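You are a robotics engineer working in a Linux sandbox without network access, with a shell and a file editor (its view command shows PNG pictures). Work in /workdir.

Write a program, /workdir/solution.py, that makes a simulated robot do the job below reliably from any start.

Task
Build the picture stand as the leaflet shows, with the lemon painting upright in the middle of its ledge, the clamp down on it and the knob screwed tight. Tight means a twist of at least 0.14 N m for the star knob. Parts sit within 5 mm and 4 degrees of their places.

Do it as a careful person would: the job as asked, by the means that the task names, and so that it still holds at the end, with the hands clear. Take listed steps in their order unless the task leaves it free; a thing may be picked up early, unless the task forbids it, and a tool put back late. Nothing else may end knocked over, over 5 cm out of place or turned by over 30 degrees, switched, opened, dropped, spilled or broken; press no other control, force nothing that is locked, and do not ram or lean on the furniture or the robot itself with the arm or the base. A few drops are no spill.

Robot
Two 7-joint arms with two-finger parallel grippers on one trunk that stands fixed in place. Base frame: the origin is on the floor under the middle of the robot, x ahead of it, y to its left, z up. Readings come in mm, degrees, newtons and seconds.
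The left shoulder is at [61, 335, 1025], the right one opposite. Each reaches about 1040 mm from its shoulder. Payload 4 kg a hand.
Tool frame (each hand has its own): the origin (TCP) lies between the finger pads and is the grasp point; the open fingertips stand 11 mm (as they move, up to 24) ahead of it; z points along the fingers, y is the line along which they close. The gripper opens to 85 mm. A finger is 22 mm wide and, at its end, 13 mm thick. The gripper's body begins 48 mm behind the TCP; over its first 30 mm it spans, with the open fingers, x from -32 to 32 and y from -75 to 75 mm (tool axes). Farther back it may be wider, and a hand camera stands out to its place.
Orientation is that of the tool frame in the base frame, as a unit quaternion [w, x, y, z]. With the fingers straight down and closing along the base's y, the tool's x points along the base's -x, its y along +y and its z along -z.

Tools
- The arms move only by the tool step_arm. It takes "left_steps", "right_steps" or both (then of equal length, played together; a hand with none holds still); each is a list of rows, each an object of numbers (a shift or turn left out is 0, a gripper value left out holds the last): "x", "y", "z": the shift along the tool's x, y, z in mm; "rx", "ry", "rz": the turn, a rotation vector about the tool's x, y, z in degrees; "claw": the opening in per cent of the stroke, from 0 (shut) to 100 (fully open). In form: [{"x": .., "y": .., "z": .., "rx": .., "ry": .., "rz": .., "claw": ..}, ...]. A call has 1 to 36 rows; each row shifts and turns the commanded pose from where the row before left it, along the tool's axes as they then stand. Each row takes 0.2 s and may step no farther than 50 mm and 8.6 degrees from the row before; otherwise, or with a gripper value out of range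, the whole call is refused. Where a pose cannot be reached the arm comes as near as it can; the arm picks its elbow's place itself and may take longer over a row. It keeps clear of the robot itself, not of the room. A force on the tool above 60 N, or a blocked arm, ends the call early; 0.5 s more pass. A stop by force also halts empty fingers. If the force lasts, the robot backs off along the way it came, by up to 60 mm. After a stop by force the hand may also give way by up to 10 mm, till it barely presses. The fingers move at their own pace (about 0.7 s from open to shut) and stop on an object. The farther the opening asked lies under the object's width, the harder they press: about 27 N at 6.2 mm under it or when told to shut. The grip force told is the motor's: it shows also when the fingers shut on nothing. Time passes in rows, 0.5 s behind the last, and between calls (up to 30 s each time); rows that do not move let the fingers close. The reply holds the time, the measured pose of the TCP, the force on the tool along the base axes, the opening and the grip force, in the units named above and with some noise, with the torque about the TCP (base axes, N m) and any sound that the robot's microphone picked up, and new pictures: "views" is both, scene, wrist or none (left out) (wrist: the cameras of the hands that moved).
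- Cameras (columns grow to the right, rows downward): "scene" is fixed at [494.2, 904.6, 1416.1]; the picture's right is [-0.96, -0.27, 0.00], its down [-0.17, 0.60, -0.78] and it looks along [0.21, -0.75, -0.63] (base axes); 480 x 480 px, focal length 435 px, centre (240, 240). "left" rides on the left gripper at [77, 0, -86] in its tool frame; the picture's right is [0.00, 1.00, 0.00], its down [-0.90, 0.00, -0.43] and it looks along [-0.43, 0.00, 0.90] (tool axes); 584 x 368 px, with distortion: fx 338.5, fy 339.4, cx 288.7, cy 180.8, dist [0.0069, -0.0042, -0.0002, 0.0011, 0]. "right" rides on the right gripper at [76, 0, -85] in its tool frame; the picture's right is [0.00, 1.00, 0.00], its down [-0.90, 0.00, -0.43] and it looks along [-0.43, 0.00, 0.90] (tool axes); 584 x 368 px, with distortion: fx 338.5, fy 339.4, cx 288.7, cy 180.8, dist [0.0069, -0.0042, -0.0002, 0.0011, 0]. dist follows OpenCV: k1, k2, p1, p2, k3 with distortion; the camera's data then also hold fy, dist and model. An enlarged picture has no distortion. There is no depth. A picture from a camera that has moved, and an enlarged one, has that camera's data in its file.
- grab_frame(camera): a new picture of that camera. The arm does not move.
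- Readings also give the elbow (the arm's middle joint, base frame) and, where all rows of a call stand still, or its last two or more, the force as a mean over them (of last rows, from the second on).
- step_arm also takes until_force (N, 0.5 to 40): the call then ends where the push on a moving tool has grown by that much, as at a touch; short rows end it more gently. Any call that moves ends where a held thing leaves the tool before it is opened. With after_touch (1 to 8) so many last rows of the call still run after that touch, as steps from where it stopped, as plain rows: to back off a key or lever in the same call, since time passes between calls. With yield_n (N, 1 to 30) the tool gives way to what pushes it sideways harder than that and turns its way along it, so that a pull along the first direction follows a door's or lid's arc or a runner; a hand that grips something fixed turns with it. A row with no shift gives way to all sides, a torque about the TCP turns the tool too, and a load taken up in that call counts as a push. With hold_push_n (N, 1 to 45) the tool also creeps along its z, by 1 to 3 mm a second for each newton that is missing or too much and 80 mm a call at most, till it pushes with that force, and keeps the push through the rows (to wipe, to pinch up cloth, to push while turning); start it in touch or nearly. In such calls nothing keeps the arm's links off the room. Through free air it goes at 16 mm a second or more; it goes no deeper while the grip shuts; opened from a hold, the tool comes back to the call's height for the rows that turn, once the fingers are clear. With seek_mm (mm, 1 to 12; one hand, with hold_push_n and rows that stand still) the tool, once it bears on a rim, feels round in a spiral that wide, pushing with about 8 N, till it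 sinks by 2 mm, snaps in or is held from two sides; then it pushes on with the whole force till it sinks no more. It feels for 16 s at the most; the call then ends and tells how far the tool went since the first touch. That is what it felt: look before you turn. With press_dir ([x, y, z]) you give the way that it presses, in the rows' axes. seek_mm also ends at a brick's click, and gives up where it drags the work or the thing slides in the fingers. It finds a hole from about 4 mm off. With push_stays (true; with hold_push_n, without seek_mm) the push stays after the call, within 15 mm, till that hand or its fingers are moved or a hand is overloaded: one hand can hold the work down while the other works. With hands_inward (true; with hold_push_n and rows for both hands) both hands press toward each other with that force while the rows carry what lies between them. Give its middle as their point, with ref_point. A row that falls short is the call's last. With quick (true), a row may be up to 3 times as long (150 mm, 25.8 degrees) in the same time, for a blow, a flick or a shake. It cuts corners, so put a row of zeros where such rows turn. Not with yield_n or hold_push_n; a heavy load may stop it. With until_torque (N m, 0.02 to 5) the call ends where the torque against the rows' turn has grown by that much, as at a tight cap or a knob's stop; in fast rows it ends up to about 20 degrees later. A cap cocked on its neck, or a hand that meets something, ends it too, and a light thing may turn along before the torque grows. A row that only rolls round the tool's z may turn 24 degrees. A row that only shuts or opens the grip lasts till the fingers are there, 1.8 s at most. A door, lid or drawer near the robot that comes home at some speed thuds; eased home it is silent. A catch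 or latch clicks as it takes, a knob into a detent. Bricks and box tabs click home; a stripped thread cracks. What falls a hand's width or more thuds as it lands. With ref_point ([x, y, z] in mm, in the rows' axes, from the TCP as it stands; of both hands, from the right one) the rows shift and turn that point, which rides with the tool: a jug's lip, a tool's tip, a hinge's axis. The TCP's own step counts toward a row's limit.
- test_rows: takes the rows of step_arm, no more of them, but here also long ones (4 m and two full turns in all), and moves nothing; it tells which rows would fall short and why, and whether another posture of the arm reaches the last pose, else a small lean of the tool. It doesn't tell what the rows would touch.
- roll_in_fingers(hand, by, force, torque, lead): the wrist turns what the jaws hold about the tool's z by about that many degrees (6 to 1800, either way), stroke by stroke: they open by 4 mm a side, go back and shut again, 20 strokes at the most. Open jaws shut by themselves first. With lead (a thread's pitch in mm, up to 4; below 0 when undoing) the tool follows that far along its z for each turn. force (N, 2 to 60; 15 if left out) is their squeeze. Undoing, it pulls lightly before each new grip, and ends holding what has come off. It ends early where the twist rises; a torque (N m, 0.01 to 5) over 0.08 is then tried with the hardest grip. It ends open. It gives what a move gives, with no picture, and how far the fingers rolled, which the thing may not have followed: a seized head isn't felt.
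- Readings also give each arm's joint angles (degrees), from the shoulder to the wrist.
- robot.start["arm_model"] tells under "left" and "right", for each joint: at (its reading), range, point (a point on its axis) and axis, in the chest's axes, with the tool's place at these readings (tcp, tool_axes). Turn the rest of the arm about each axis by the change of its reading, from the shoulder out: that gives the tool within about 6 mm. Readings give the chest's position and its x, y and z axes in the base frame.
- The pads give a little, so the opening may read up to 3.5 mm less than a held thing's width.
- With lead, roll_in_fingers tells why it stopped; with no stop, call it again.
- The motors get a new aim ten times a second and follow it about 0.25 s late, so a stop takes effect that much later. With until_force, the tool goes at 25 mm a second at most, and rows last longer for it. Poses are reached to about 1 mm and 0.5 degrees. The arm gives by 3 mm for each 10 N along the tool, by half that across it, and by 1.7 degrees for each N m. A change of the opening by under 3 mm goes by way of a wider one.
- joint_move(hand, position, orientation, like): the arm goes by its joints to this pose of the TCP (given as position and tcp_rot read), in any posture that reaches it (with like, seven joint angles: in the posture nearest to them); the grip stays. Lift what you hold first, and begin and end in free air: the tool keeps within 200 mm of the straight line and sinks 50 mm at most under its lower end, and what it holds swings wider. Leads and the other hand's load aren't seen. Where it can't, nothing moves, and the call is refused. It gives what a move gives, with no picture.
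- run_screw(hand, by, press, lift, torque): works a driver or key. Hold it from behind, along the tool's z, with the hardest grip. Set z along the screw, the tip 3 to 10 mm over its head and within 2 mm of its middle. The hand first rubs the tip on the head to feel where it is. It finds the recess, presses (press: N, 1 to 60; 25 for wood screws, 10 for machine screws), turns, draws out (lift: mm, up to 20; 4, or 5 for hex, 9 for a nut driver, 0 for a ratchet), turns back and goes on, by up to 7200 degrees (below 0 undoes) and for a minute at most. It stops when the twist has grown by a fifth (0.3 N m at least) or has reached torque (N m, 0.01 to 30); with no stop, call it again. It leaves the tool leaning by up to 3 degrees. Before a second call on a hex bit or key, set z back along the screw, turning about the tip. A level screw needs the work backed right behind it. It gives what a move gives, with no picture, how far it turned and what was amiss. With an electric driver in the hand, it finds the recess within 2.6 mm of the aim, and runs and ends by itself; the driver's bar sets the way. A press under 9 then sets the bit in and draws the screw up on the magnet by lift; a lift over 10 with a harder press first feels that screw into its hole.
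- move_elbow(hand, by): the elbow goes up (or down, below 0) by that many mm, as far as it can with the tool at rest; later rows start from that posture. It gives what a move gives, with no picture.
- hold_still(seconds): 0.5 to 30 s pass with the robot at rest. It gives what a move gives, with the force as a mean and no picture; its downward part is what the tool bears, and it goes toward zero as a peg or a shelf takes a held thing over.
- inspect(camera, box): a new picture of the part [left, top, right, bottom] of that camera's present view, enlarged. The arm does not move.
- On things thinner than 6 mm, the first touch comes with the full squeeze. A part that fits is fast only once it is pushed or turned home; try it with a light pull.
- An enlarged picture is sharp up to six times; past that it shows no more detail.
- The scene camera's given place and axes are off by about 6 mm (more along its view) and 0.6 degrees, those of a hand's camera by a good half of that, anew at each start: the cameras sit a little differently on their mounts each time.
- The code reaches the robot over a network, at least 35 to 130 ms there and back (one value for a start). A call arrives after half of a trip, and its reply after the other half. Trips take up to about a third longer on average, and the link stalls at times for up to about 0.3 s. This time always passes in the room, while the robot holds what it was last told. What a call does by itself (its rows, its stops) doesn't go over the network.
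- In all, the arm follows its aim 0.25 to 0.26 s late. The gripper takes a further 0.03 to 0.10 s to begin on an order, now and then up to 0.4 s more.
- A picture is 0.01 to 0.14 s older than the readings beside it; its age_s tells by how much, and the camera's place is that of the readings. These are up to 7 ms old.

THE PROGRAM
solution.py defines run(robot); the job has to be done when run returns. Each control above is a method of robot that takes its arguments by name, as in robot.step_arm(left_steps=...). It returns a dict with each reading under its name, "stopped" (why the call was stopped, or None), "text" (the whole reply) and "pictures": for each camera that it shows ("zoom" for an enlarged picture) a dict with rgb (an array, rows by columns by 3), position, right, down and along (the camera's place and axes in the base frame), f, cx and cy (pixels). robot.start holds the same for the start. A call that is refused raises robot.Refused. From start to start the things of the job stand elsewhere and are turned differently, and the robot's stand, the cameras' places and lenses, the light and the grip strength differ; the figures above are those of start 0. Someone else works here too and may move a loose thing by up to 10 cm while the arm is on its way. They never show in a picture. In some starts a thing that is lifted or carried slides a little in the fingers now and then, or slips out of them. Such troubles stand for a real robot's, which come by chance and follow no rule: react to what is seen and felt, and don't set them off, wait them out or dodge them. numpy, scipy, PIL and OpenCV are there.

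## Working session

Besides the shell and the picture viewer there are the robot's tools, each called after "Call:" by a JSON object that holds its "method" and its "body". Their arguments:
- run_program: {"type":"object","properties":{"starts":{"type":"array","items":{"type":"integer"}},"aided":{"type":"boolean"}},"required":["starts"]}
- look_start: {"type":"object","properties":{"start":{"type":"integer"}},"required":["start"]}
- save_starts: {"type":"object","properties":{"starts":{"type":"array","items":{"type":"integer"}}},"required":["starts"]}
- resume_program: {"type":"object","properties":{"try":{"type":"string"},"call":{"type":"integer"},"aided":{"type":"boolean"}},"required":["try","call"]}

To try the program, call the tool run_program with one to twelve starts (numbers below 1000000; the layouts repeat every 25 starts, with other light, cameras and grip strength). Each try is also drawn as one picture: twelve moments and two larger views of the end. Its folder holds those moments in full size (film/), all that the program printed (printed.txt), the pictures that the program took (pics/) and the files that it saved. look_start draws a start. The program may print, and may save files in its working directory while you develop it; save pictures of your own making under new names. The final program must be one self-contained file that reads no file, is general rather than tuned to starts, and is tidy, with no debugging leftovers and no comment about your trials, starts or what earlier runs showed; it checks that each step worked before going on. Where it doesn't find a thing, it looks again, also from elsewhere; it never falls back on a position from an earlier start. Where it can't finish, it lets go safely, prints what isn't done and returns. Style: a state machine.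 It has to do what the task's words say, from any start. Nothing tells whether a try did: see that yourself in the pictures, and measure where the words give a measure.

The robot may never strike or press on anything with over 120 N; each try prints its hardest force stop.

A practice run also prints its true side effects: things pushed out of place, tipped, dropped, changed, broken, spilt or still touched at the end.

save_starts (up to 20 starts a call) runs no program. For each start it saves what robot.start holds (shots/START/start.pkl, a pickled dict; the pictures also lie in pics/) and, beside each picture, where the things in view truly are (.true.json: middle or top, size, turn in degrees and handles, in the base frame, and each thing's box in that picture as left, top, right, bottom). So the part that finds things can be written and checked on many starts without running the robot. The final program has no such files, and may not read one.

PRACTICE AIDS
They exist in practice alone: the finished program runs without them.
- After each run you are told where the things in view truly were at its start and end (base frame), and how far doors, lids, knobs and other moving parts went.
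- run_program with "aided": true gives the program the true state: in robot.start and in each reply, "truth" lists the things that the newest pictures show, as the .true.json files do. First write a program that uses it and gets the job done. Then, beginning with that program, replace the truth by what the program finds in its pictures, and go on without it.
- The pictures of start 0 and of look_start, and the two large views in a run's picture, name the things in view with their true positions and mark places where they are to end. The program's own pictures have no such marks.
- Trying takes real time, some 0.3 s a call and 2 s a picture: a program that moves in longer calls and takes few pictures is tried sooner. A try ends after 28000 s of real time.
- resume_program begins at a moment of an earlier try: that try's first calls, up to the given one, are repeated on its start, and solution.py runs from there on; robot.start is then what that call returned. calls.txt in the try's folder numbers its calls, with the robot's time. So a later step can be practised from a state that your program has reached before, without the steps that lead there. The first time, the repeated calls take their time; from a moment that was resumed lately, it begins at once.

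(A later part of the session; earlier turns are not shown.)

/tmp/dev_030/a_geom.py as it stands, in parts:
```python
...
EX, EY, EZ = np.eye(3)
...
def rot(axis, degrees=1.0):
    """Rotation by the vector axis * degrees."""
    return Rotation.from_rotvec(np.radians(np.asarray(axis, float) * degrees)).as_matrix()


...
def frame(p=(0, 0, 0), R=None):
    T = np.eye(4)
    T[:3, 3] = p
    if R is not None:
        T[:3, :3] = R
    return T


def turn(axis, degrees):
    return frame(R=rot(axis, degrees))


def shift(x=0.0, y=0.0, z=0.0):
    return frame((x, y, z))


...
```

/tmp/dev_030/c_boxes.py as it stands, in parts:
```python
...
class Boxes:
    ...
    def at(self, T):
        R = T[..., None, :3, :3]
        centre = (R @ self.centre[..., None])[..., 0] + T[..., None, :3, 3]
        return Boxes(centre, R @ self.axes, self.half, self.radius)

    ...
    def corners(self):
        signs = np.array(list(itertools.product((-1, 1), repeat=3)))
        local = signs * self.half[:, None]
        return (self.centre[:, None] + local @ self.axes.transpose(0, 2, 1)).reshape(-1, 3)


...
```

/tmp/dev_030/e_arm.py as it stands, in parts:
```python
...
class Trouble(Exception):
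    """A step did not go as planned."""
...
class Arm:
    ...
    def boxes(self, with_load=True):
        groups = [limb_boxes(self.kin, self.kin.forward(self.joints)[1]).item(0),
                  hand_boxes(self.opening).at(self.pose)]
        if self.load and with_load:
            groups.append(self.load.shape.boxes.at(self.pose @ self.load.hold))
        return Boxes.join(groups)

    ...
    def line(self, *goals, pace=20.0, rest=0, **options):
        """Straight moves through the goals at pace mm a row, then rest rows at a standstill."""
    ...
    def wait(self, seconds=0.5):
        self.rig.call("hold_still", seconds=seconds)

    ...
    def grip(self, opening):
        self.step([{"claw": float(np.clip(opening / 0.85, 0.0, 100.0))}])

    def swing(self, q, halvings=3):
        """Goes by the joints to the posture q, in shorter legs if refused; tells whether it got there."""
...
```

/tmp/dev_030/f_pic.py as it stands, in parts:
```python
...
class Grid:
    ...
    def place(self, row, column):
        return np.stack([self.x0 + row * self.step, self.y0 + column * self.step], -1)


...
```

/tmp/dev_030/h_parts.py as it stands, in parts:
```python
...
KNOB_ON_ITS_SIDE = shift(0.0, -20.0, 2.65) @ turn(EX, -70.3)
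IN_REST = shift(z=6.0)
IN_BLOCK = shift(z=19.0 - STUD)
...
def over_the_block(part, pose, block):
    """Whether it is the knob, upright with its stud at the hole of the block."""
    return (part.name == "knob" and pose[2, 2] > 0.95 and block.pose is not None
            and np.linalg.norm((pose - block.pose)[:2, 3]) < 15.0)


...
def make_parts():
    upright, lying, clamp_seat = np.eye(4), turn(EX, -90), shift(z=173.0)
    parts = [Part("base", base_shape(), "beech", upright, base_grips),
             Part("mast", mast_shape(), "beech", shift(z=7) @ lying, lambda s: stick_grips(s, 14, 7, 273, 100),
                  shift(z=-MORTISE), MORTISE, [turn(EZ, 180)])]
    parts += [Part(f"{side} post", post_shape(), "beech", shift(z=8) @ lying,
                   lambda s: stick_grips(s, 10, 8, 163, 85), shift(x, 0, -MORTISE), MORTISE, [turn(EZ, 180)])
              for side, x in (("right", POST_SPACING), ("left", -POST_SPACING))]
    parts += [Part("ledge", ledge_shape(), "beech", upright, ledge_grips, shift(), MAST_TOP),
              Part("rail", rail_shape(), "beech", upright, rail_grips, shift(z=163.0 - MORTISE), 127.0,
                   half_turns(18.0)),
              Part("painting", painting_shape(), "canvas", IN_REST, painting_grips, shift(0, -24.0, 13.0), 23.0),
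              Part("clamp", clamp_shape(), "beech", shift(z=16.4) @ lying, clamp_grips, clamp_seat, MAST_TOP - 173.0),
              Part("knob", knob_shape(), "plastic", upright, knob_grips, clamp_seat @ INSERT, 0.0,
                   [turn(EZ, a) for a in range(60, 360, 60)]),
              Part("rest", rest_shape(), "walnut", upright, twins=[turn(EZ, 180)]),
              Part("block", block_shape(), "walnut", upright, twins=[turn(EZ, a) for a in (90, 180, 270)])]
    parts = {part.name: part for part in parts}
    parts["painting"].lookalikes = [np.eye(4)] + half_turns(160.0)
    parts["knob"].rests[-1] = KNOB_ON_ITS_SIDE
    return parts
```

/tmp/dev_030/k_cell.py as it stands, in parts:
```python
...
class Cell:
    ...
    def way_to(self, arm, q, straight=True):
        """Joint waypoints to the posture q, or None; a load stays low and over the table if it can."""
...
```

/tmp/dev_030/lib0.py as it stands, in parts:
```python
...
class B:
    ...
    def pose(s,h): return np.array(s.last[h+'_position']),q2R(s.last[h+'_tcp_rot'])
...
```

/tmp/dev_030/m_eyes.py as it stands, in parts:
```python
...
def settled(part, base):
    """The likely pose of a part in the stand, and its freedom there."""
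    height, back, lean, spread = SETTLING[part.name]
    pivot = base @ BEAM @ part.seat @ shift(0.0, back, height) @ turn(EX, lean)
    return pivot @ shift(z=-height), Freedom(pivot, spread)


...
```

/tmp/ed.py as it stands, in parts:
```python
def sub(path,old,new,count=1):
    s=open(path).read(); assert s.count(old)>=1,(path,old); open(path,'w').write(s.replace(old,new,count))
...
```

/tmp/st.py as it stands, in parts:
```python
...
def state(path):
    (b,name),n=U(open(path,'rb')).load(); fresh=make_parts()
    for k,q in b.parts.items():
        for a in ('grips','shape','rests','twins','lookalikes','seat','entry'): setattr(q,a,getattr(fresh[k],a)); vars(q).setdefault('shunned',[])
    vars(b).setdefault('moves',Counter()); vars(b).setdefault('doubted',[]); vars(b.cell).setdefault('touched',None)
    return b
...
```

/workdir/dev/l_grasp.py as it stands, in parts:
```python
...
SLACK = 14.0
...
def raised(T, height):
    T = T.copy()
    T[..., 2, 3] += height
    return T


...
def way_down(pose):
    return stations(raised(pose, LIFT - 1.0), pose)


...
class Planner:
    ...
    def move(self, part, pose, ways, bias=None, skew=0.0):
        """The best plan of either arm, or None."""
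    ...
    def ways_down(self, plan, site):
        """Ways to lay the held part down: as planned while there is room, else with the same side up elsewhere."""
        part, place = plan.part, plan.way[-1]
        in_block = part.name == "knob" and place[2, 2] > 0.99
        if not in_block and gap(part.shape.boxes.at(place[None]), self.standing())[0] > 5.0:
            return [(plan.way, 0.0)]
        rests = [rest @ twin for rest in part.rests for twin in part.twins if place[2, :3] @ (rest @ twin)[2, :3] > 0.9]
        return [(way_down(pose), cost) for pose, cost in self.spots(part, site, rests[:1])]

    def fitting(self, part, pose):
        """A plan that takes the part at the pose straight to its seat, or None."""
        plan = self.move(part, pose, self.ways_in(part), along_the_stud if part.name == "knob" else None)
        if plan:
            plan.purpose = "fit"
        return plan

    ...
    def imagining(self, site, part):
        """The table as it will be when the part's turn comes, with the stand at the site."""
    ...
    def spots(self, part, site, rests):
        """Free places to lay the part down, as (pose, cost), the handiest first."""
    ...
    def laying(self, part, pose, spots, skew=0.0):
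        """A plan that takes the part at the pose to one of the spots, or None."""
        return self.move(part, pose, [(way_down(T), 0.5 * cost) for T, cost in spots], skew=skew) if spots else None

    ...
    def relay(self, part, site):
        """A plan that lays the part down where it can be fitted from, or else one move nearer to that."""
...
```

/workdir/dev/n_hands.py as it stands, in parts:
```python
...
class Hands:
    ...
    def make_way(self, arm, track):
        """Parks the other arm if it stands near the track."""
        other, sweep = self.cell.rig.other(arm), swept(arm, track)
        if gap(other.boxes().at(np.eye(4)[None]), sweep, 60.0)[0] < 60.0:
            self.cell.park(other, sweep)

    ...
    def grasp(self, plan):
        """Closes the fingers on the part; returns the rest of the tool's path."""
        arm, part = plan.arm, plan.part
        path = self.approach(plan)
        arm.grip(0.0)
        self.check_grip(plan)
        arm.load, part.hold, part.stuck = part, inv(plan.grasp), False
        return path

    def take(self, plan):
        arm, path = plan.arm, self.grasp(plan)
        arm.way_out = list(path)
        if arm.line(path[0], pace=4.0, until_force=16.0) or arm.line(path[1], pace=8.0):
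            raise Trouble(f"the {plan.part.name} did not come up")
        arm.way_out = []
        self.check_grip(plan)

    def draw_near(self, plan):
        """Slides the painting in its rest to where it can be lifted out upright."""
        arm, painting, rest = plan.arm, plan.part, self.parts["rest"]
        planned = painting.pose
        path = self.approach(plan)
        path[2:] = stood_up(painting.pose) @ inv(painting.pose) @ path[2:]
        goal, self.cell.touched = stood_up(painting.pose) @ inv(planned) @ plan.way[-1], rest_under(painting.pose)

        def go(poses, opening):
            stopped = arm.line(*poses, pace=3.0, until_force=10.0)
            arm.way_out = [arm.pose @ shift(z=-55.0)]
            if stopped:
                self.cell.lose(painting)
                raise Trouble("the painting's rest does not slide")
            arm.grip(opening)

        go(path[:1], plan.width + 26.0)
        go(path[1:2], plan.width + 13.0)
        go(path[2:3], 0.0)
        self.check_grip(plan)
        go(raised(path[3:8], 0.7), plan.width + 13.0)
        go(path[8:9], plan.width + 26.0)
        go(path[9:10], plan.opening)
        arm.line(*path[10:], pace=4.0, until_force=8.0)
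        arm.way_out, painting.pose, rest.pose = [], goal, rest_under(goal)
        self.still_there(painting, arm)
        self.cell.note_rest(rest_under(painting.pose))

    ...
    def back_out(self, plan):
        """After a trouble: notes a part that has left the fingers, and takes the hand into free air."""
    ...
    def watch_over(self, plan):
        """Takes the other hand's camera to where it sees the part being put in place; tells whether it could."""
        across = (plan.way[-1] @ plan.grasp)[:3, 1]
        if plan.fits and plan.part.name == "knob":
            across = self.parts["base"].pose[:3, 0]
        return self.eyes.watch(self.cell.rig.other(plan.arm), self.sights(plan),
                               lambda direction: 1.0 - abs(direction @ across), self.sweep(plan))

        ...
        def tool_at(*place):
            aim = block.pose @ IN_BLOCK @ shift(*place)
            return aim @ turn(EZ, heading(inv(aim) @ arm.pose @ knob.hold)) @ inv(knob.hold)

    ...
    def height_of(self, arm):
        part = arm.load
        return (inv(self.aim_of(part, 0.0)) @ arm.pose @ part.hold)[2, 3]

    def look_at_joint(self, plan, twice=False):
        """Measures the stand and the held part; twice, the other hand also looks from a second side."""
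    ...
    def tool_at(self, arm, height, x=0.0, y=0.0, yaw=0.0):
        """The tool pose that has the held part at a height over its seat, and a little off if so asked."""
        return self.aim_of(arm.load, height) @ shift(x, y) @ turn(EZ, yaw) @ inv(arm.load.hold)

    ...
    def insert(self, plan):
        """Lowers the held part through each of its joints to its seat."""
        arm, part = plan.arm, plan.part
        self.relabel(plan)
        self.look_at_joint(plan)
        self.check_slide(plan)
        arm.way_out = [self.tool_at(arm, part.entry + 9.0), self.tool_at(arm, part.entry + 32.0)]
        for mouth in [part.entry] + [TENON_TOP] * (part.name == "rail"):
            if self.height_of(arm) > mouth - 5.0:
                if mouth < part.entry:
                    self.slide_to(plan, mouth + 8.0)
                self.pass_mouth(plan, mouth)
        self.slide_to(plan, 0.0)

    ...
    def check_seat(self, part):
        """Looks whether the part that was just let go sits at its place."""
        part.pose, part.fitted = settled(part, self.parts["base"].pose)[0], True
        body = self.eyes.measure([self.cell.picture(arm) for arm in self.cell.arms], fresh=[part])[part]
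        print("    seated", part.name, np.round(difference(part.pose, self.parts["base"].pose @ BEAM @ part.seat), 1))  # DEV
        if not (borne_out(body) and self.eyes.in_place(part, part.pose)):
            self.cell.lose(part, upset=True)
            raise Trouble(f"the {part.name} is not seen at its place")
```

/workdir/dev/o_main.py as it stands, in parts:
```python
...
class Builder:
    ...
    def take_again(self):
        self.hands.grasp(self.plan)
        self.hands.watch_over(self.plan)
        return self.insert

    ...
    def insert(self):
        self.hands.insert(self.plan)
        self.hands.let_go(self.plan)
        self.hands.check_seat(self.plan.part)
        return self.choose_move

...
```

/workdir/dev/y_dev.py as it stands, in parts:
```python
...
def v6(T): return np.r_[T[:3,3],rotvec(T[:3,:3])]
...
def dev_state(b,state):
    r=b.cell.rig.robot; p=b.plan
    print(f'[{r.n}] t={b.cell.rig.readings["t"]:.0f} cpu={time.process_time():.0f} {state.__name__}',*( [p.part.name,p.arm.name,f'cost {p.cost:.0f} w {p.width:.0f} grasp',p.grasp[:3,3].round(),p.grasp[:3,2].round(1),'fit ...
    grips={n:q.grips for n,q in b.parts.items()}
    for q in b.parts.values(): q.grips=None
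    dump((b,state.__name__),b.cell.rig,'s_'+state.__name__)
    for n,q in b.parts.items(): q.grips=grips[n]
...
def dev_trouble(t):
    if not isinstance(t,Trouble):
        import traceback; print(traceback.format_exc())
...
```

```bash
cd /workdir; /tmp/sum.sh runs/032_start40 | cut -c1-330; grep -n "painting" runs/032_start40/printed.txt | cut -c1-200 | sed -n 1,30p; grep -n "left the tool" runs/032_start40/printed.txt runs/032_start4[126]/printed.txt runs/032_start38/printed.txt| cut -c1-330; sed -n 140,350p dev/j_find.py
```

```text
== runs/032_start40

[32]take clamp left lay <Trouble: the clamp is no longer where it was> <[52] found clamp [900.  48. 769.] up [-0. -1. -0.]> 
[52]take clamp left lay 
[81]take mast left fit 20.7 3.9 -0.1! seated[2.7 0.9] 
[129]take right post left fit 25.6! ~11.6 3.4 0.7 seated[0.8 1. ] 
[178]take left post left fit 19.6 4.7 0.0! seated[0.9 0.8] 
[232]take ledge right lay 
[263]take ledge right fit <Trouble: the ledge has slid in the fingers> 241.7 0.2 -0.2 seated[0.4 0.5] 
[318]take rail left fit 106.3 28.4 26.2 11.8 4.5 0.7! seated[2.2 0.4] 
[375]draw_near painting right lay 
[397]take painting right fit <Trouble: the painting did not come up> <[420] found painting [ 852. -246.  826.] up [0. 0. 1.]> 
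[420]take painting right fit 2.7 -0.2 seated[1.1 1.1] 
[458]take clamp right fit 68.3 5.1 0.4 seated[2.2 1.7] 
[501]take knob right fit <Trouble: cannot make out how the knob sits in the fingers> [532]put_back <[551] found knob [ 647. -284.  761.] up [ 0. -0.  1.]> 
[551]take knob right fit <Trouble: the knob has slid in the fingers> touch False -4.5 pull False -4.8 [602]tighten height -7.06 None height -9.13 None height -10.59 the [624]push_back [633]finish <The stand is built and the knob is tight> t 1538
4:    painting [0.21, 0.46, 0.23, 0.11]
34:    [52] confirm painting 1208 0.56 0.54 [ 0.3 -1.1  0.  -0.3 -0.  -0.4]
151:[375] t=826 cpu=371 draw_near painting right cost 54 w 17 grasp [ -0.   0. 169.] [ 0.  0. -1.] [ 858. -239.]
152:    [378] confirm painting 454 0.9 0.88 [-0.1  0.8 -0.   0.2  0.   0.5]
153:    [380] confirm painting 382 0.93 0.92 [-0.5 -0.   0.   0.  -0.  -0. ]
154:    [382] confirm painting 283 0.93 0.92 [ 0.2  0.  -0.  -0.  -0.  -0. ]
155:    [397] confirm painting 440 0.93 0.92 [ 0.3 -0.5  0.   3.9  0.   0.1]
157:[397] t=898 cpu=372 take painting right cost 80 w 17 grasp [ 85.   0. 170.] [-0.5  0.  -0.9] fits
158:    [401] confirm painting 707 0.88 0.88 [-0.5 -0.1  0.   0.1 -0.  -0. ]
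159:    [403] confirm painting 580 0.88 0.87 [-0.7 -0.1  0.  -0.  -0.  -0. ]
160:    [405] confirm painting 427 0.84 0.73 [-0.1 -0.1  0.  -0.  -0.  -0. ]
162:Trouble: the painting did not come up
169:    painting [0.95]
170:    [420] found painting [ 852. -246.  826.] up [0. 0. 1.]
172:[420] t=942 cpu=376 take painting right cost 95 w 17 grasp [ 70.   0. 170.] [-0.5  0.  -0.9] fits
173:    [424] confirm painting 647 0.88 0.88 [-0.6  0.1 -0.   0.  -0.  -0. ]
174:    [426] confirm painting 553 0.88 0.68 [-0.6 -0.1  0.  -0.1  0.   0. ]
175:    [428] confirm painting 397 0.87 0.83 [-0.1 -0.4  0.  -0.  -0.  -0. ]
179:    [441] base 0.74 [-0.1 0.3 0. ]; rail 520 0.69 0.60 [-0.8 2.3 -0. -0.3 0. -0.1]; HELD painting 950 0.87 0.82 d[0.1 0.1 1.4 0.1 3. 0. ] at[ 9.9 -30.3 35.3 -0.  -3.2 -0.2]
180:    [445] base 0.66 [-0.1 -0.4 -0. ]; rail 472 0.61 0.53 [-0.7 2.4 -0.1 -0.6 0. -0.1]; HELD painting 1023 0.84 0.77 d[ 0.2 -0. -0. -0. -0.  0.2] at[ 0.8 -3. 30.4 -0. -0.2 0.3]
181:    at painting 2.7 False [-0.1  0.  -0.6]
182:    at painting -0.2 False [ 1.5 -0.9  2.7]
183:    [452] base 0.77 [-0.1 0.3 -0. ]; rail 314 0.69 0.57 [-0.8 2.2 -0.1 -0.5 0. -0.1]; HELD painting 674 0.83 0.78 d[-0.1 0.1 -0.  0.3 0.1 -0. ] at[-0.3 1. -0.2 0.2 -0.  0.2]
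184:    [458] base 0.68 [ 0.3 -0.2 0. ]; painting 818 0.85 0.62 [-0.2 1. -0.4 -1.1 -0.1 0.3]
185:    seated painting [1.1 1.1]
192:    [474] base 0.72 [ 0.2 -0.3 0.2]; painting 386 0.80 0.79 [ 1.1 -0.4 0.2 -1.8 -0. -0. ]
194:    [483] base 0.76 [-0.1 0.7 -0. ]; painting 386 0.85 0.84 [ 0.7 -0.5 0.1 -1.8 0.  0.1]; HELD clamp 924 0.65 0.60 d[ 1. -0.  4.  0.2 -4.3 0. ] at[ 0.  5.9 120.4  4.4 -0.1 -0.2]
195:    [487] base 0.74 [ 0. -0.3 -0. ]; painting 429 0.85 0.84 [ 0.8 -0.5 0.1 -1.8 0.  0.1]; HELD clamp 1024 0.68 0.65 d[ 0.1 -0.  0.1 0.1 -0.2 -0. ] at[ 0.9 4.8 96.5 -0.7 0.2 -0.1]
199:    [495] base 0.74 [-0.6 -0.2 -0. ]; ledge 137 0.22 0.17 [-0.  0.2 -0.  0.  0. -0.3]; painting 273 0.84 0.80 [ 0. -0.6 0.3 -1.8 -0.1 0.2]; HELD clamp 1021 0.63 0.59 d[ 0.4 -0. -0.4 0.1 0.2 -0.1] 
runs/032_start40/printed.txt:161:   [407 step_arm] STOP stopped in row 9 (right hand): the held thing left the tool; the commanded pose is now the measured one
runs/032_start41/printed.txt:67:   [174 step_arm] STOP stopped in row 5 (left hand): the held thing left the tool; the commanded pose is now the measured one
runs/032_start41/printed.txt:83:   [204 joint_move] STOP stopped (left hand): the held thing left the tool; the commanded pose is now the measured one
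runs/032_start41/printed.txt:85:Trouble: the left arm was stopped on its way: stopped (left hand): the held thing left the tool; the commanded pose is now the measured one
runs/032_start42/printed.txt:25:   [42 step_arm] STOP stopped in row 5 (right hand): the held thing left the tool; the commanded pose is now the measured one
runs/032_start46/printed.txt:40:   [62 joint_move] STOP stopped (right hand): the held thing left the tool; the commanded pose is now the measured one
runs/032_start46/printed.txt:41:Trouble: the right arm was stopped on its way: stopped (right hand): the held thing left the tool; the commanded pose is now the measured one
runs/032_start46/printed.txt:66:   [118 step_arm] STOP stopped in row 2 (right hand): the held thing left the tool; the commanded pose is now the measured one
runs/032_start46/printed.txt:126:   [280 joint_move] STOP stopped (left hand): the held thing left the tool; the commanded pose is now the measured one
runs/032_start46/printed.txt:127:Trouble: the left arm was stopped on its way: stopped (left hand): the held thing left the tool; the commanded pose is now the measured one
runs/032_start46/printed.txt:139:   [301 step_arm] STOP stopped in row 9 (left hand): the held thing left the tool; the commanded pose is now the measured one
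runs/032_start38/printed.txt:144:   [366 step_arm] STOP stopped in row 9 (right hand): the held thing left the tool; the commanded pose is now the measured one
                votes += list(2.0 * colour_of(picture, material)[1][pixels[:, 1], pixels[:, 0]] - 1.0)
    return sum(votes) / (len(votes) + 2.0)


def right_way_round(part, pose, pictures, things):
    """The pose that agrees best with the colours on a painting's face, and a factor near 1 for how well."""
    if part.material != "canvas":
        return pose, 1.0
    blockers = [Boxes.join([p.blockers, things]) for p in pictures]
    agreement, k = max((lemons_seen(pose @ twin, pictures, blockers), -k) for k, twin in enumerate(part.lookalikes))
    return pose @ part.lookalikes[-k], 0.8 + 0.3 * agreement


def on_table(shape, T, shift_spread=4.0):
    """The freedom of a shape that lies on the table."""
    return Freedom(frame(apply(T, shape.middle)),
                   (shift_spread, shift_spread, 0, 0, 0, 1.5 + 50.0 * shift_spread / shape.size))


def telling(shape, T=np.eye(4)):
    """From 0 to 1 for each axis: how well a turn about it shows in the shape at the pose T."""
    extent = np.ptp(apply(T, shape.boxes.corners()), axis=0)
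    return np.minimum((extent @ extent - extent ** 2) / 170.0 ** 2, 1.0)


def refit(part, T, pictures, things, reach=6.0):
    """The body of a part that lies as in the pose T, and near it."""
    starts, bodies = [T], []
    if in_its_rest(part, T):
        starts += [stood_up(T) @ shift(z=z) @ turn(EX, lean) @ shift(z=-z) for z in (8, 160) for lean in (3.5, -3.5)]
    for start in starts:
        lean = [Freedom(start, (0, 0, 0, 1.0, 0, 0))] if len(starts) > 1 else []
        bodies.append(Body(part.shape, start, on_table(part.shape, start), *lean))
        fit_bodies(bodies[-1:], pictures, things, reach)
        if bodies[-1].support > 0.7:
            break
    return max(bodies, key=lambda body: body.support)


def refit_propped(part, T, pictures, things):
    """The body of a part that is near the pose T and may be tilted any way."""
    spread = np.r_[np.full(3, 6.0), 2.0 + 6.0 * telling(part.shape) ** 0.25]
    body = Body(part.shape, T, Freedom(T @ frame(part.shape.middle), spread))
    fit_bodies([body], pictures, things, 9.0)
    return body


def locate(part, pictures, overhead, rests, things, table):
    """The best reading of where a part lies on the table, clear of the known things, as (quality, pose)."""
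    candidates = sorted((c for rest in rests for c in likely_poses(part, rest, overhead, table)), key=lambda c: -c[0])
    candidates = [(score, T) for score, T in candidates if gap(part.shape.boxes.at(T[None]), things)[0] > -8.0]
    results = [(0.0, None)]
    for score, T in candidates[:4 + len(rests)]:
        if score < max(0.2, 0.6 * candidates[0][0]):
            break
        body = refit(part, T, pictures, things)
        pose, agreement = right_way_round(part, body.pose, pictures, things)
        if gap(part.shape.boxes.at(pose[None]), things)[0] > -5.0:
            results.append((np.sqrt(score * body.support) * min(1.0, body.seen / 60.0) * agreement, pose))
    print("   ", part.name, [round(float(r[0]), 2) for r in results[1:]])  # DEV
    return max(results, key=lambda r: r[0])


class Clues:
    """What a picture shows of a material's patches and of edges that the known parts don't account for."""

    def __init__(self, picture, material, known):
        self.picture, things = picture, Boxes.join(part.boxes() for part in known)
        rows, columns = np.mgrid[:picture.height:3, :picture.width:3]
        rays = picture.rays(np.c_[columns.ravel(), rows.ravel()] + 1.0) @ picture.pose[:3, :3].T
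        depth = np.concatenate([first_hit(picture.pose[:3, 3], some, things) for some in np.array_split(rays, 10)])
        self.depth = np.kron(depth.reshape(rows.shape), np.ones((3, 3)))[:picture.height, :picture.width]
        self.depth[picture.unblocked() == 0] = 0.0
        bare, (contrast, mask) = ndimage.minimum_filter(self.depth, 7) == np.inf, colour_of(picture, material)
        self.patch = np.where(mask, bare * np.clip(ndimage.white_tophat(contrast, 65) / 0.08 - 1.0, -0.3, 1.0), -0.6)
        gx, gy = (cv2.Sobel(picture.tone, cv2.CV_32F, *order, scale=250.0).mean(2) for order in ((1, 0), (0, 1)))
        edges = cv2.Canny(gx.astype(np.int16), gy.astype(np.int16), 25, 60, L2gradient=True) > 0
        edges = edges & (self.octant(np.dstack([-gy, gx])) == np.arange(8)[:, None, None])
        explained = np.zeros_like(edges)
        for part in known:
            points, tangents = visible_edges(part.shape, part.pose, picture, things.grown(-1.0), 2.0)[:2]
            a, b = (picture.project(apply(part.pose, p))[0] for p in (points, points + tangents))
            explained[self.octant(b - a), a[:, 1].astype(int), a[:, 0].astype(int)] = True
        edges &= ~ndimage.maximum_filter(explained, (3, 7, 7), mode="wrap")
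        self.distance = np.array([ndimage.distance_transform_edt(~e) for e in edges | np.roll(edges, 1, 0)])

    @staticmethod
    def octant(along, offset=0.0):
        return np.floor(np.arctan2(along[..., 1], along[..., 0]) * 8.0 / np.pi + offset).astype(int) % 8

    def look_up(self, points):
        """Row, column and visibility of points given in the camera's frame."""
        picture, depth = self.picture, np.maximum(points[..., 2], 1.0)
        column, row = (np.clip(picture.centre[k] + 0.5 + picture.f * points[..., k] / depth, 0, size - 1).astype(int)
                       for k, size in enumerate((picture.width, picture.height)))
        return row, column, depth < self.depth[row, column] + 5.0

    def patches(self, points):
        """From -1 to 1: how much each point, given in the camera's frame, looks like the material."""
        row, column, seen = self.look_up(points)
        return seen * self.patch[row, column]

    def scores(self, samples, poses, slack):
        """How well a shape's edge samples at each pose meet the clues, give or take the slack in pixels."""
        T = (inv(self.picture.pose) @ poses).astype(np.float32)
        core, along, n1, n2 = (samples[:, k:k + 3] @ T[:, :3, :3].transpose(0, 2, 1) for k in (0, 3, 6, 9))
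        core += T[:, None, :3, 3]
        f1, f2 = (core * n1).sum(2) < 0.0, (core * n2).sum(2) < 0.0
        row, column, seen = self.look_up(core)
        along = along[..., :2] - core[..., :2] * along[..., 2:] / core[..., 2:]
        match = 1.0 / (1.0 + (self.distance[self.octant(along, 0.5), row, column] / slack) ** 2)
        edges = seen * ((f1 ^ f2) + 0.3 * (f1 & f2)) * np.linalg.norm(along, axis=2) * (match - 0.3)
        return 2.0 * edges.mean(1) + 0.4 * self.patches(core - 3.5 * (n1 + n2)).mean(1)


def pivoted(turns, points, places):
    """Transforms that make the turns and take the points to the places."""
    T = np.tile(np.eye(4), (len(turns), 1, 1))
    T[:, :3, :3], T[:, :3, 3] = turns, places - (turns @ points[..., None])[..., 0]
    return T


def tumbled_poses(part, clues, centre, things, rng, count=16000):
    """The poses near the centre, tilted any way, that best account for the clues; found by annealing."""
    shape, corners, near_turns = part.shape, part.shape.boxes.corners(), part.shape.near_turns()
    samples = shape.rows[np.linspace(0, len(shape.rows) - 1, 64).astype(int)].astype(np.float32)
    points = np.r_[centre[:2], TABLE_HEIGHT] + rng.uniform((-260, -260, 3), (260, 260, 130), (300000, 3))
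    votes = sum(clue.patches(apply(inv(clue.picture.pose), points)) for clue in clues)
    tilts = Rotation.from_rotvec(rng.normal(size=(count, 3)) * rng.choice((0.15, 0.4, 1.0), (count, 1)))
    turns = (Rotation.from_rotvec(rng.uniform(-np.pi, np.pi, (count, 1)) * EZ) * tilts).as_matrix()
    poses = pivoted(turns @ rng.choice(part.rests, count)[:, :3, :3], rng.choice(samples[:, :3], count),
                    rng.choice(points[np.argsort(-votes)[:1500]], count))

    def judged(poses, slack):
        poses[:, 2, 3] = np.maximum(poses[:, 2, 3], TABLE_HEIGHT - (poses[:, 2, :3] @ corners.T).min(1))
        overlap = np.clip(gap(shape.boxes.at(poses), things, 0.0) + 2.0, -20.0, 0.0) if len(poses) < 1000 else 0.0
        return sum(clue.scores(samples, poses, slack) for clue in clues) / len(clues) + 0.01 * overlap

    scores = judged(poses, 8.0)
    for count, rounds, slack in ((3000, 15, 8.0), (1000, 30, 6.0), (250, 50, 4.0), (60, 80, 2.5)):
        poses = poses[np.argsort(-scores)[:count]]
        scores = judged(poses, slack)
        for _ in range(rounds):
            size = slack * rng.choice((0.3, 0.8, 2.0), (count, 1)) * (rng.random((count, 6)) < 0.4)
            step, pivots = size * rng.normal(size=(count, 6)), rng.choice(samples[:, :3], count)
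            turns = Rotation.from_rotvec(step[:, 3:] / (15.0 + 110.0 * telling(shape) ** 0.5)).as_matrix()
            trial = poses @ np.where(rng.random((count, 1, 1)) < 0.1, rng.choice(near_turns, count),
                                     pivoted(turns, pivots, pivots + 1.5 * step[:, :3]))
            new = judged(trial, slack)
            poses[new > scores], scores = trial[new > scores], np.maximum(new, scores)
    kept = []
    for T in poses[np.argsort(-scores)]:
        if not any(close_to(T @ twin, other, 6.0, 10.0) for other in kept for twin in part.twins):
            kept.append(T)
    longest, middle = np.eye(3)[np.ptp(corners, axis=0).argmax()], frame(shape.middle)
    return kept[:8] + [kept[0] @ T @ middle @ turn(longest, roll) @ inv(middle)
                       for T in near_turns for roll in (0.0, 30.0, -30.0)]


def locate_tumbled(part, pictures, centre, known, rng):
    """As locate, for a part that has fallen and may have come to lie on or against the known parts."""
    clues, things = [Clues(p, part.material, known) for p in pictures], Boxes.join(other.boxes() for other in known)
    results, uppers = [(0.0, None)], np.array(part.rests)[:, 2, :3]
    for T in tumbled_poses(part, clues, centre, things, rng):
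        body = refit_propped(part, T, pictures, things)
        pose = max((body.pose @ twin for twin in part.twins), key=lambda T: (uppers @ T[2, :3]).max())
        pose, agreement = right_way_round(part, pose, pictures, things)
        score = np.mean([clue.scores(part.shape.rows, pose[None], 2.5)[0] for clue in clues])
        if -4.0 < gap(part.shape.boxes.at(pose[None]), things)[0] < 5.0 and borne_out(body):
            results.append((np.clip(score / 0.25, 0.0, 1.0) * body.support * agreement, pose))
        print("      ", np.round([score, body.support, body.weakest, gap(part.shape.boxes.at(pose[None]), things)[0]], 2), apply(pose, part.shape.middle).round()) if os.environ.get("V") else 0  # DEV
    print("    tumbled", part.name, sorted(round(float(r[0]), 2) for r in results[1:])[::-1])  # DEV
    return max(results, key=lambda r: r[0])


def survey_room(room, pictures):
    """Finds the table's front edge, the wall at its right end and the leaflet's foot."""
    grid = Grid(380.0, 1200.0, -800.0, 800.0, 4.0)
    xs = grid.place(np.arange(grid.shape[0]), np.zeros(grid.shape[0]))[:, 0]
    ys = grid.y0 + 4.0 * np.arange(grid.shape[1])
    _, off, views_seen = Overhead(pictures, grid, "off table").layer(room.table)

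    def border(places, share, seen):
        """Where, along the places, what isn't the table gives way to the table."""
        vote = np.cumsum((2.0 * share - 1.0) * np.minimum(seen, 20.0))
        return places[np.argmax(vote)] + grid.step / 2 if vote.max() > 40.0 else None

    seen = views_seen > 0
    middle = seen & (np.abs(ys - 50.0) < 450.0)
    room.front = border(xs[xs < 700], *(v[xs < 700] for v in share_of(off, middle, 1))) or room.front
    band = seen & ((xs > room.front + 30.0) & (xs < 900.0))[:, None]
    wall = border(ys[ys < -400], *(v[ys < -400] for v in share_of(off, band, 0)))
    room.wall = room.wall if wall is None else wall + 5.0
    paper = Overhead(pictures, grid, "paper").layer(room.table)[1] > 0.7
    paper &= (xs > 760.0)[:, None] & (ys > room.wall + 200.0)
    paper = ndimage.binary_opening(ndimage.binary_closing(paper, iterations=2), iterations=2)
    labels, n = ndimage.label(paper)
    if n:
        sheet = labels == 1 + np.argmax(np.bincount(labels.ravel())[1:])
        foot = np.c_[xs[sheet.argmax(0)], ys][sheet.any(0)]
        room.place_leaflet(foot)


def share_of(values, where, axis):
    count = where.sum(axis)
    return (values * where).sum(axis) / np.maximum(count, 1), count
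```

```bash
cd /workdir; cp -r dev /tmp/dev_032; cat /tmp/ed.py; cat > /tmp/e1.py <<'E'
exec(open('/tmp/ed.py').read())
N='/workdir/dev/n_hands.py'; O='/workdir/dev/o_main.py'; H='/workdir/dev/h_parts.py'
sub(N,'''        arm, part = plan.arm, plan.part
        part.pose, part.hold, arm.load = arm.pose @ part.hold, None, None
        arm.way_out = [arm.pose @ shift(z=-60.0)]
        arm.grip(plan.width + SLACK)
        if arm.line(arm.pose @ shift(z=-25.0), pace=4.0, until_force=6.0) or arm.line(*arm.way_out, pace=10.0):
''','''        arm, part, tool = plan.arm, plan.part, raised(plan.arm.pose, 1.0)
        part.pose, part.hold, arm.load = arm.pose @ part.hold, None, None
        arm.way_out = [raised(tool, 2.0) @ shift(z=-back) for back in (25.0, 60.0)]
        arm.grip(plan.width + SLACK)
        arm.aim = arm.pose
        if arm.line(tool, tool @ shift(z=-25.0), pace=4.0, until_force=6.0) or arm.line(arm.way_out[-1], pace=10.0):
''')
sub(N,'''    def draw_near(self, plan):''','''    def take_again(self, plan):
        """Takes hold of a part that is stuck on its way to its seat."""
        self.grasp(plan)
        plan.arm.way_out = [self.tool_at(plan.arm, plan.part.entry + 32.0)]
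        self.watch_over(plan)

    def draw_near(self, plan):''')
sub(N,'''            self.look_at_joint(plan)
            seen = self.height_of(arm) - height
''','''            with suppress(BadHold) if felt < 3.0 else nullcontext():
                self.look_at_joint(plan)
            seen = self.height_of(arm) - height
''')
sub(O,'''        self.hands.grasp(self.plan)
        self.hands.watch_over(self.plan)
''','''        self.hands.take_again(self.plan)
''')
sub(O,'''        self.hands.let_go(self.plan)
        self.hands.check_seat(self.plan.part)
''','''        return self.let_go

    def let_go(self):
        self.plan.part.fitted = True
        try:
            self.hands.let_go(self.plan)
        except Trouble as trouble:
            print(f"Trouble: {trouble}")
            self.hands.back_out(self.plan)
        return self.check_seat

    def check_seat(self):
        self.hands.check_seat(self.plan.part)
''')
sub(N,'''        part.pose, part.fitted = settled(part, self.parts["base"].pose)[0], True
''','''        part.pose = settled(part, self.parts["base"].pose)[0]
''')
sub(H,'''IN_REST =''','''KNOB_ON_ITS_RIM = shift(0.0, -20.0, 13.5) @ turn(EX, -90.0)
IN_REST =''')
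sub(H,'''rests[-1] = KNOB_ON_ITS_SIDE''','''rests[-1:] = KNOB_ON_ITS_SIDE, KNOB_ON_ITS_RIM''')
E
python3 /tmp/e1.py; sed -n 1,32p dev/a_geom.py; grep -n "lies_alike" dev/[a-o]_*.py
```

```text
def sub(path,old,new,count=1):
    s=open(path).read(); assert s.count(old)>=1,(path,old); open(path,'w').write(s.replace(old,new,count))
def cut(path,a,b,new):
    s=open(path).read(); i=s.index(a); j=s.index(b,i) if b else len(s); open(path,'w').write(s[:i]+new+s[j:])
import itertools
from collections import Counter
from contextlib import contextmanager
from dataclasses import dataclass
from functools import partial

import cv2
import numpy as np
from scipy import ndimage
from scipy.spatial import ConvexHull
from scipy.spatial.transform import Rotation

HANDS = ("left", "right")
EX, EY, EZ = np.eye(3)
TABLE_HEIGHT = 740.0


# ---------------------------------------------------------------- geometry

def unit(v):
    v = np.asarray(v, float)
    return v / (np.linalg.norm(v, axis=-1, keepdims=True) + 1e-12)


def rot(axis, degrees=1.0):
    """Rotation by the vector axis * degrees."""
    return Rotation.from_rotvec(np.radians(np.asarray(axis, float) * degrees)).as_matrix()


def rotvec(R):
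    return np.degrees(Rotation.from_matrix(R).as_rotvec())

dev/h_parts.py:219:    def lies_alike(self, a, b):
dev/l_grasp.py:474:        spots = [(T, cost + 60.0 * (not part.lies_alike(T, part.rests[0])))
dev/l_grasp.py:497:            same_side = part.lies_alike(pose, part.pose)
```

```bash
cd /workdir; cat > /tmp/e2.py <<'E'
exec(open('/tmp/ed.py').read())
N='/workdir/dev/n_hands.py'; L='/workdir/dev/l_grasp.py'
sub(N,'''            with suppress(BadHold) if felt < 3.0 else nullcontext():
                self.look_at_joint(plan)
''','''            try:
                self.look_at_joint(plan)
            except BadHold:
                if felt > 3.0:
                    raise
''')
sub(L,'''        rests = [rest @ twin for rest in part.rests for twin in part.twins if place[2, :3] @ (rest @ twin)[2, :3] > 0.9]
        return [(way_down(pose), cost) for pose, cost in self.spots(part, site, rests[:1])]
''','''        rest = max((rest @ twin for rest in part.rests for twin in part.twins), key=lambda T: T[2, :3] @ place[2, :3])
        return [(way_down(pose), cost) for pose, cost in self.spots(part, site, [rest])]
''')
E
python3 /tmp/e2.py; export OPENBLAS_NUM_THREADS=1; cat > /tmp/t53.py <<'E'
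exec(open('/tmp/st.py').read())
import time
def show(t,p):
    print(t, None if p is None else (p.arm.name,round(p.cost),p.width,p.grasp[:3,3].round(),p.grasp[:3,2].round(2),'to',p.way[-1][:3,3].round(),p.way[-1][2,:3].round(2),'tilt take',np.degrees(np.arccos(-p.take_path[2][2,2])).round(),'put',np.degrees(np.arccos(-(p.way[-1]@p.grasp)[2,2])).round()),round(time.process_time()))
for f in (586,615):
    b=state(f'runs/032_start42/s_choose_move_{f}.pkl'); pl=b.planner; k=b.parts['knob']; site=b.parts['base'].pose
    for i in range(3):
        p=pl.fitting(k,k.pose) or pl.relay(k,site); show(i,p)
        if not p or p.fits: break
        k.pose=p.way[-1]
E
python3 /tmp/t53.py | cut -c1-300
cat > dev/SCENE.py <<'E'
P=b.parts; pl=b.planner; H=b.hands; key=int(b.cell.rig.robot.start['left_position'][0]*10); rng=np.random.default_rng(key)
def until(state,*stops):
    while state and state.__name__ not in stops:
        dev_state(b,state)
        try: state=state()
        except Exception as t:
            print('Trouble:',t); dev_trouble(t); b.troubles.append(t); state=b.recover if len(b.troubles)<8 else None
    return state
until(b.survey,'choose_site'); b.site=frame((630,60,740),rot(EZ,-90)); k=P['knob']
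for ang in (-70.3,-160):
    R=turn(EX,ang); c=k.shape.boxes.at(R).corners(); rest=shift(0,-20,-c[:,2].min()+1)@R
    q=pl.laying(k,k.pose,pl.spots(k,b.site,[rest]))
    print('SCENE',ang,q is not None)
    if q: b.plan=q; until(b.take,'choose_move')
    print('knob',None if k.pose is None else v6(k.pose))
for i in range(4):
    if k.pose is None or over_the_block(k,k.pose,P['block']): break
    with pl.imagining(b.site,k): pass
    pl.good_spots=lambda part,site,spots:((T,c) for T,c in spots if T[2,2]>0.99)
    q=pl.relay(k,b.site); del pl.good_spots
    if not q: print('no relay'); break
    b.plan=q; until(b.take,'choose_move')
    print('knob',None if k.pose is None else v6(k.pose))
if k.pose is not None and over_the_block(k,k.pose,P['block']):
    q=pl.move(k,k.pose,[(way_down(k.pose),0)],along_the_stud)
    if q: b.plan=q; until(b.take,'choose_move'); print('knob again',None if k.pose is None else v6(k.pose))
p=P['painting']
for i in range(3):
    with pl.imagining(b.site,p):
        q=pl.fitting(p,p.pose) or pl.relay(p,b.site)
    b.plan=q
    if q.purpose=='fit': break
    until(b.draw_near,'choose_move')
arm=q.arm; H.take(q); H.make_way(arm,q.put_track); way=b.cell.way_to(arm,q.put_track[0])
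if way:
    qs=np.concatenate([np.linspace(a,c,12)[1:] for a,c in zip([arm.joints]+way,way)]); j=int(rng.uniform(0.15,0.6)*len(qs))
    for leg in way[:j//11]+[qs[j]]: arm.swing(leg)
print('DROP',v6(arm.pose@p.hold)); arm.grip(q.width+8); arm.wait(1.0); arm.grip(0.0); b.troubles.append(Trouble('test'))
until(b.recover,'choose_move','give_up'); dev_state(b,b.choose_move)
print('painting',None if p.pose is None else p.pose.round(2))
E
./build.sh abcdefghijklmno y_dev.py
```

```text
0 ('right', 74, np.float64(14.0), array([ -0., -11.,  -2.]), array([0.  , 0.5 , 0.87]), 'to', array([596., 300., 754.]), array([ 0., -1.,  0.]), 'tilt take', np.float64(30.0), 'put', np.float64(60.0)) 28
1 ('left', 78, np.float64(30.0), array([ -0., -18.,  40.]), array([ 0.  ,  0.97, -0.26]), 'to', array([ 695., -345.,  747.]), array([-0.,  0.,  1.]), 'tilt take', np.float64(15.0), 'put', np.float64(75.0)) 36
2 ('right', 48, np.float64(27.0), array([ 0., -0., 54.]), array([-0.,  0., -1.]), 'to', array([632.,  -8., 994.]), array([ 0.85, -0.49,  0.21]), 'tilt take', np.float64(0.0), 'put', np.float64(78.0)) 36
0 ('right', 74, np.float64(14.0), array([ -0., -11.,  -2.]), array([0.  , 0.5 , 0.87]), 'to', array([596., 300., 754.]), array([ 0., -1.,  0.]), 'tilt take', np.float64(30.0), 'put', np.float64(60.0)) 71
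1 ('left', 78, np.float64(30.0), array([ -0., -18.,  40.]), array([ 0.  ,  0.97, -0.26]), 'to', array([ 695., -345.,  747.]), array([-0.,  0.,  1.]), 'tilt take', np.float64(15.0), 'put', np.float64(75.0)) 78
2 ('right', 48, np.float64(27.0), array([ 0., -0., 54.]), array([-0.,  0., -1.]), 'to', array([632.,  -8., 994.]), array([ 0.85, -0.49,  0.21]), 'tilt take', np.float64(0.0), 'put', np.float64(78.0)) 79
3457 ../solution.py
```

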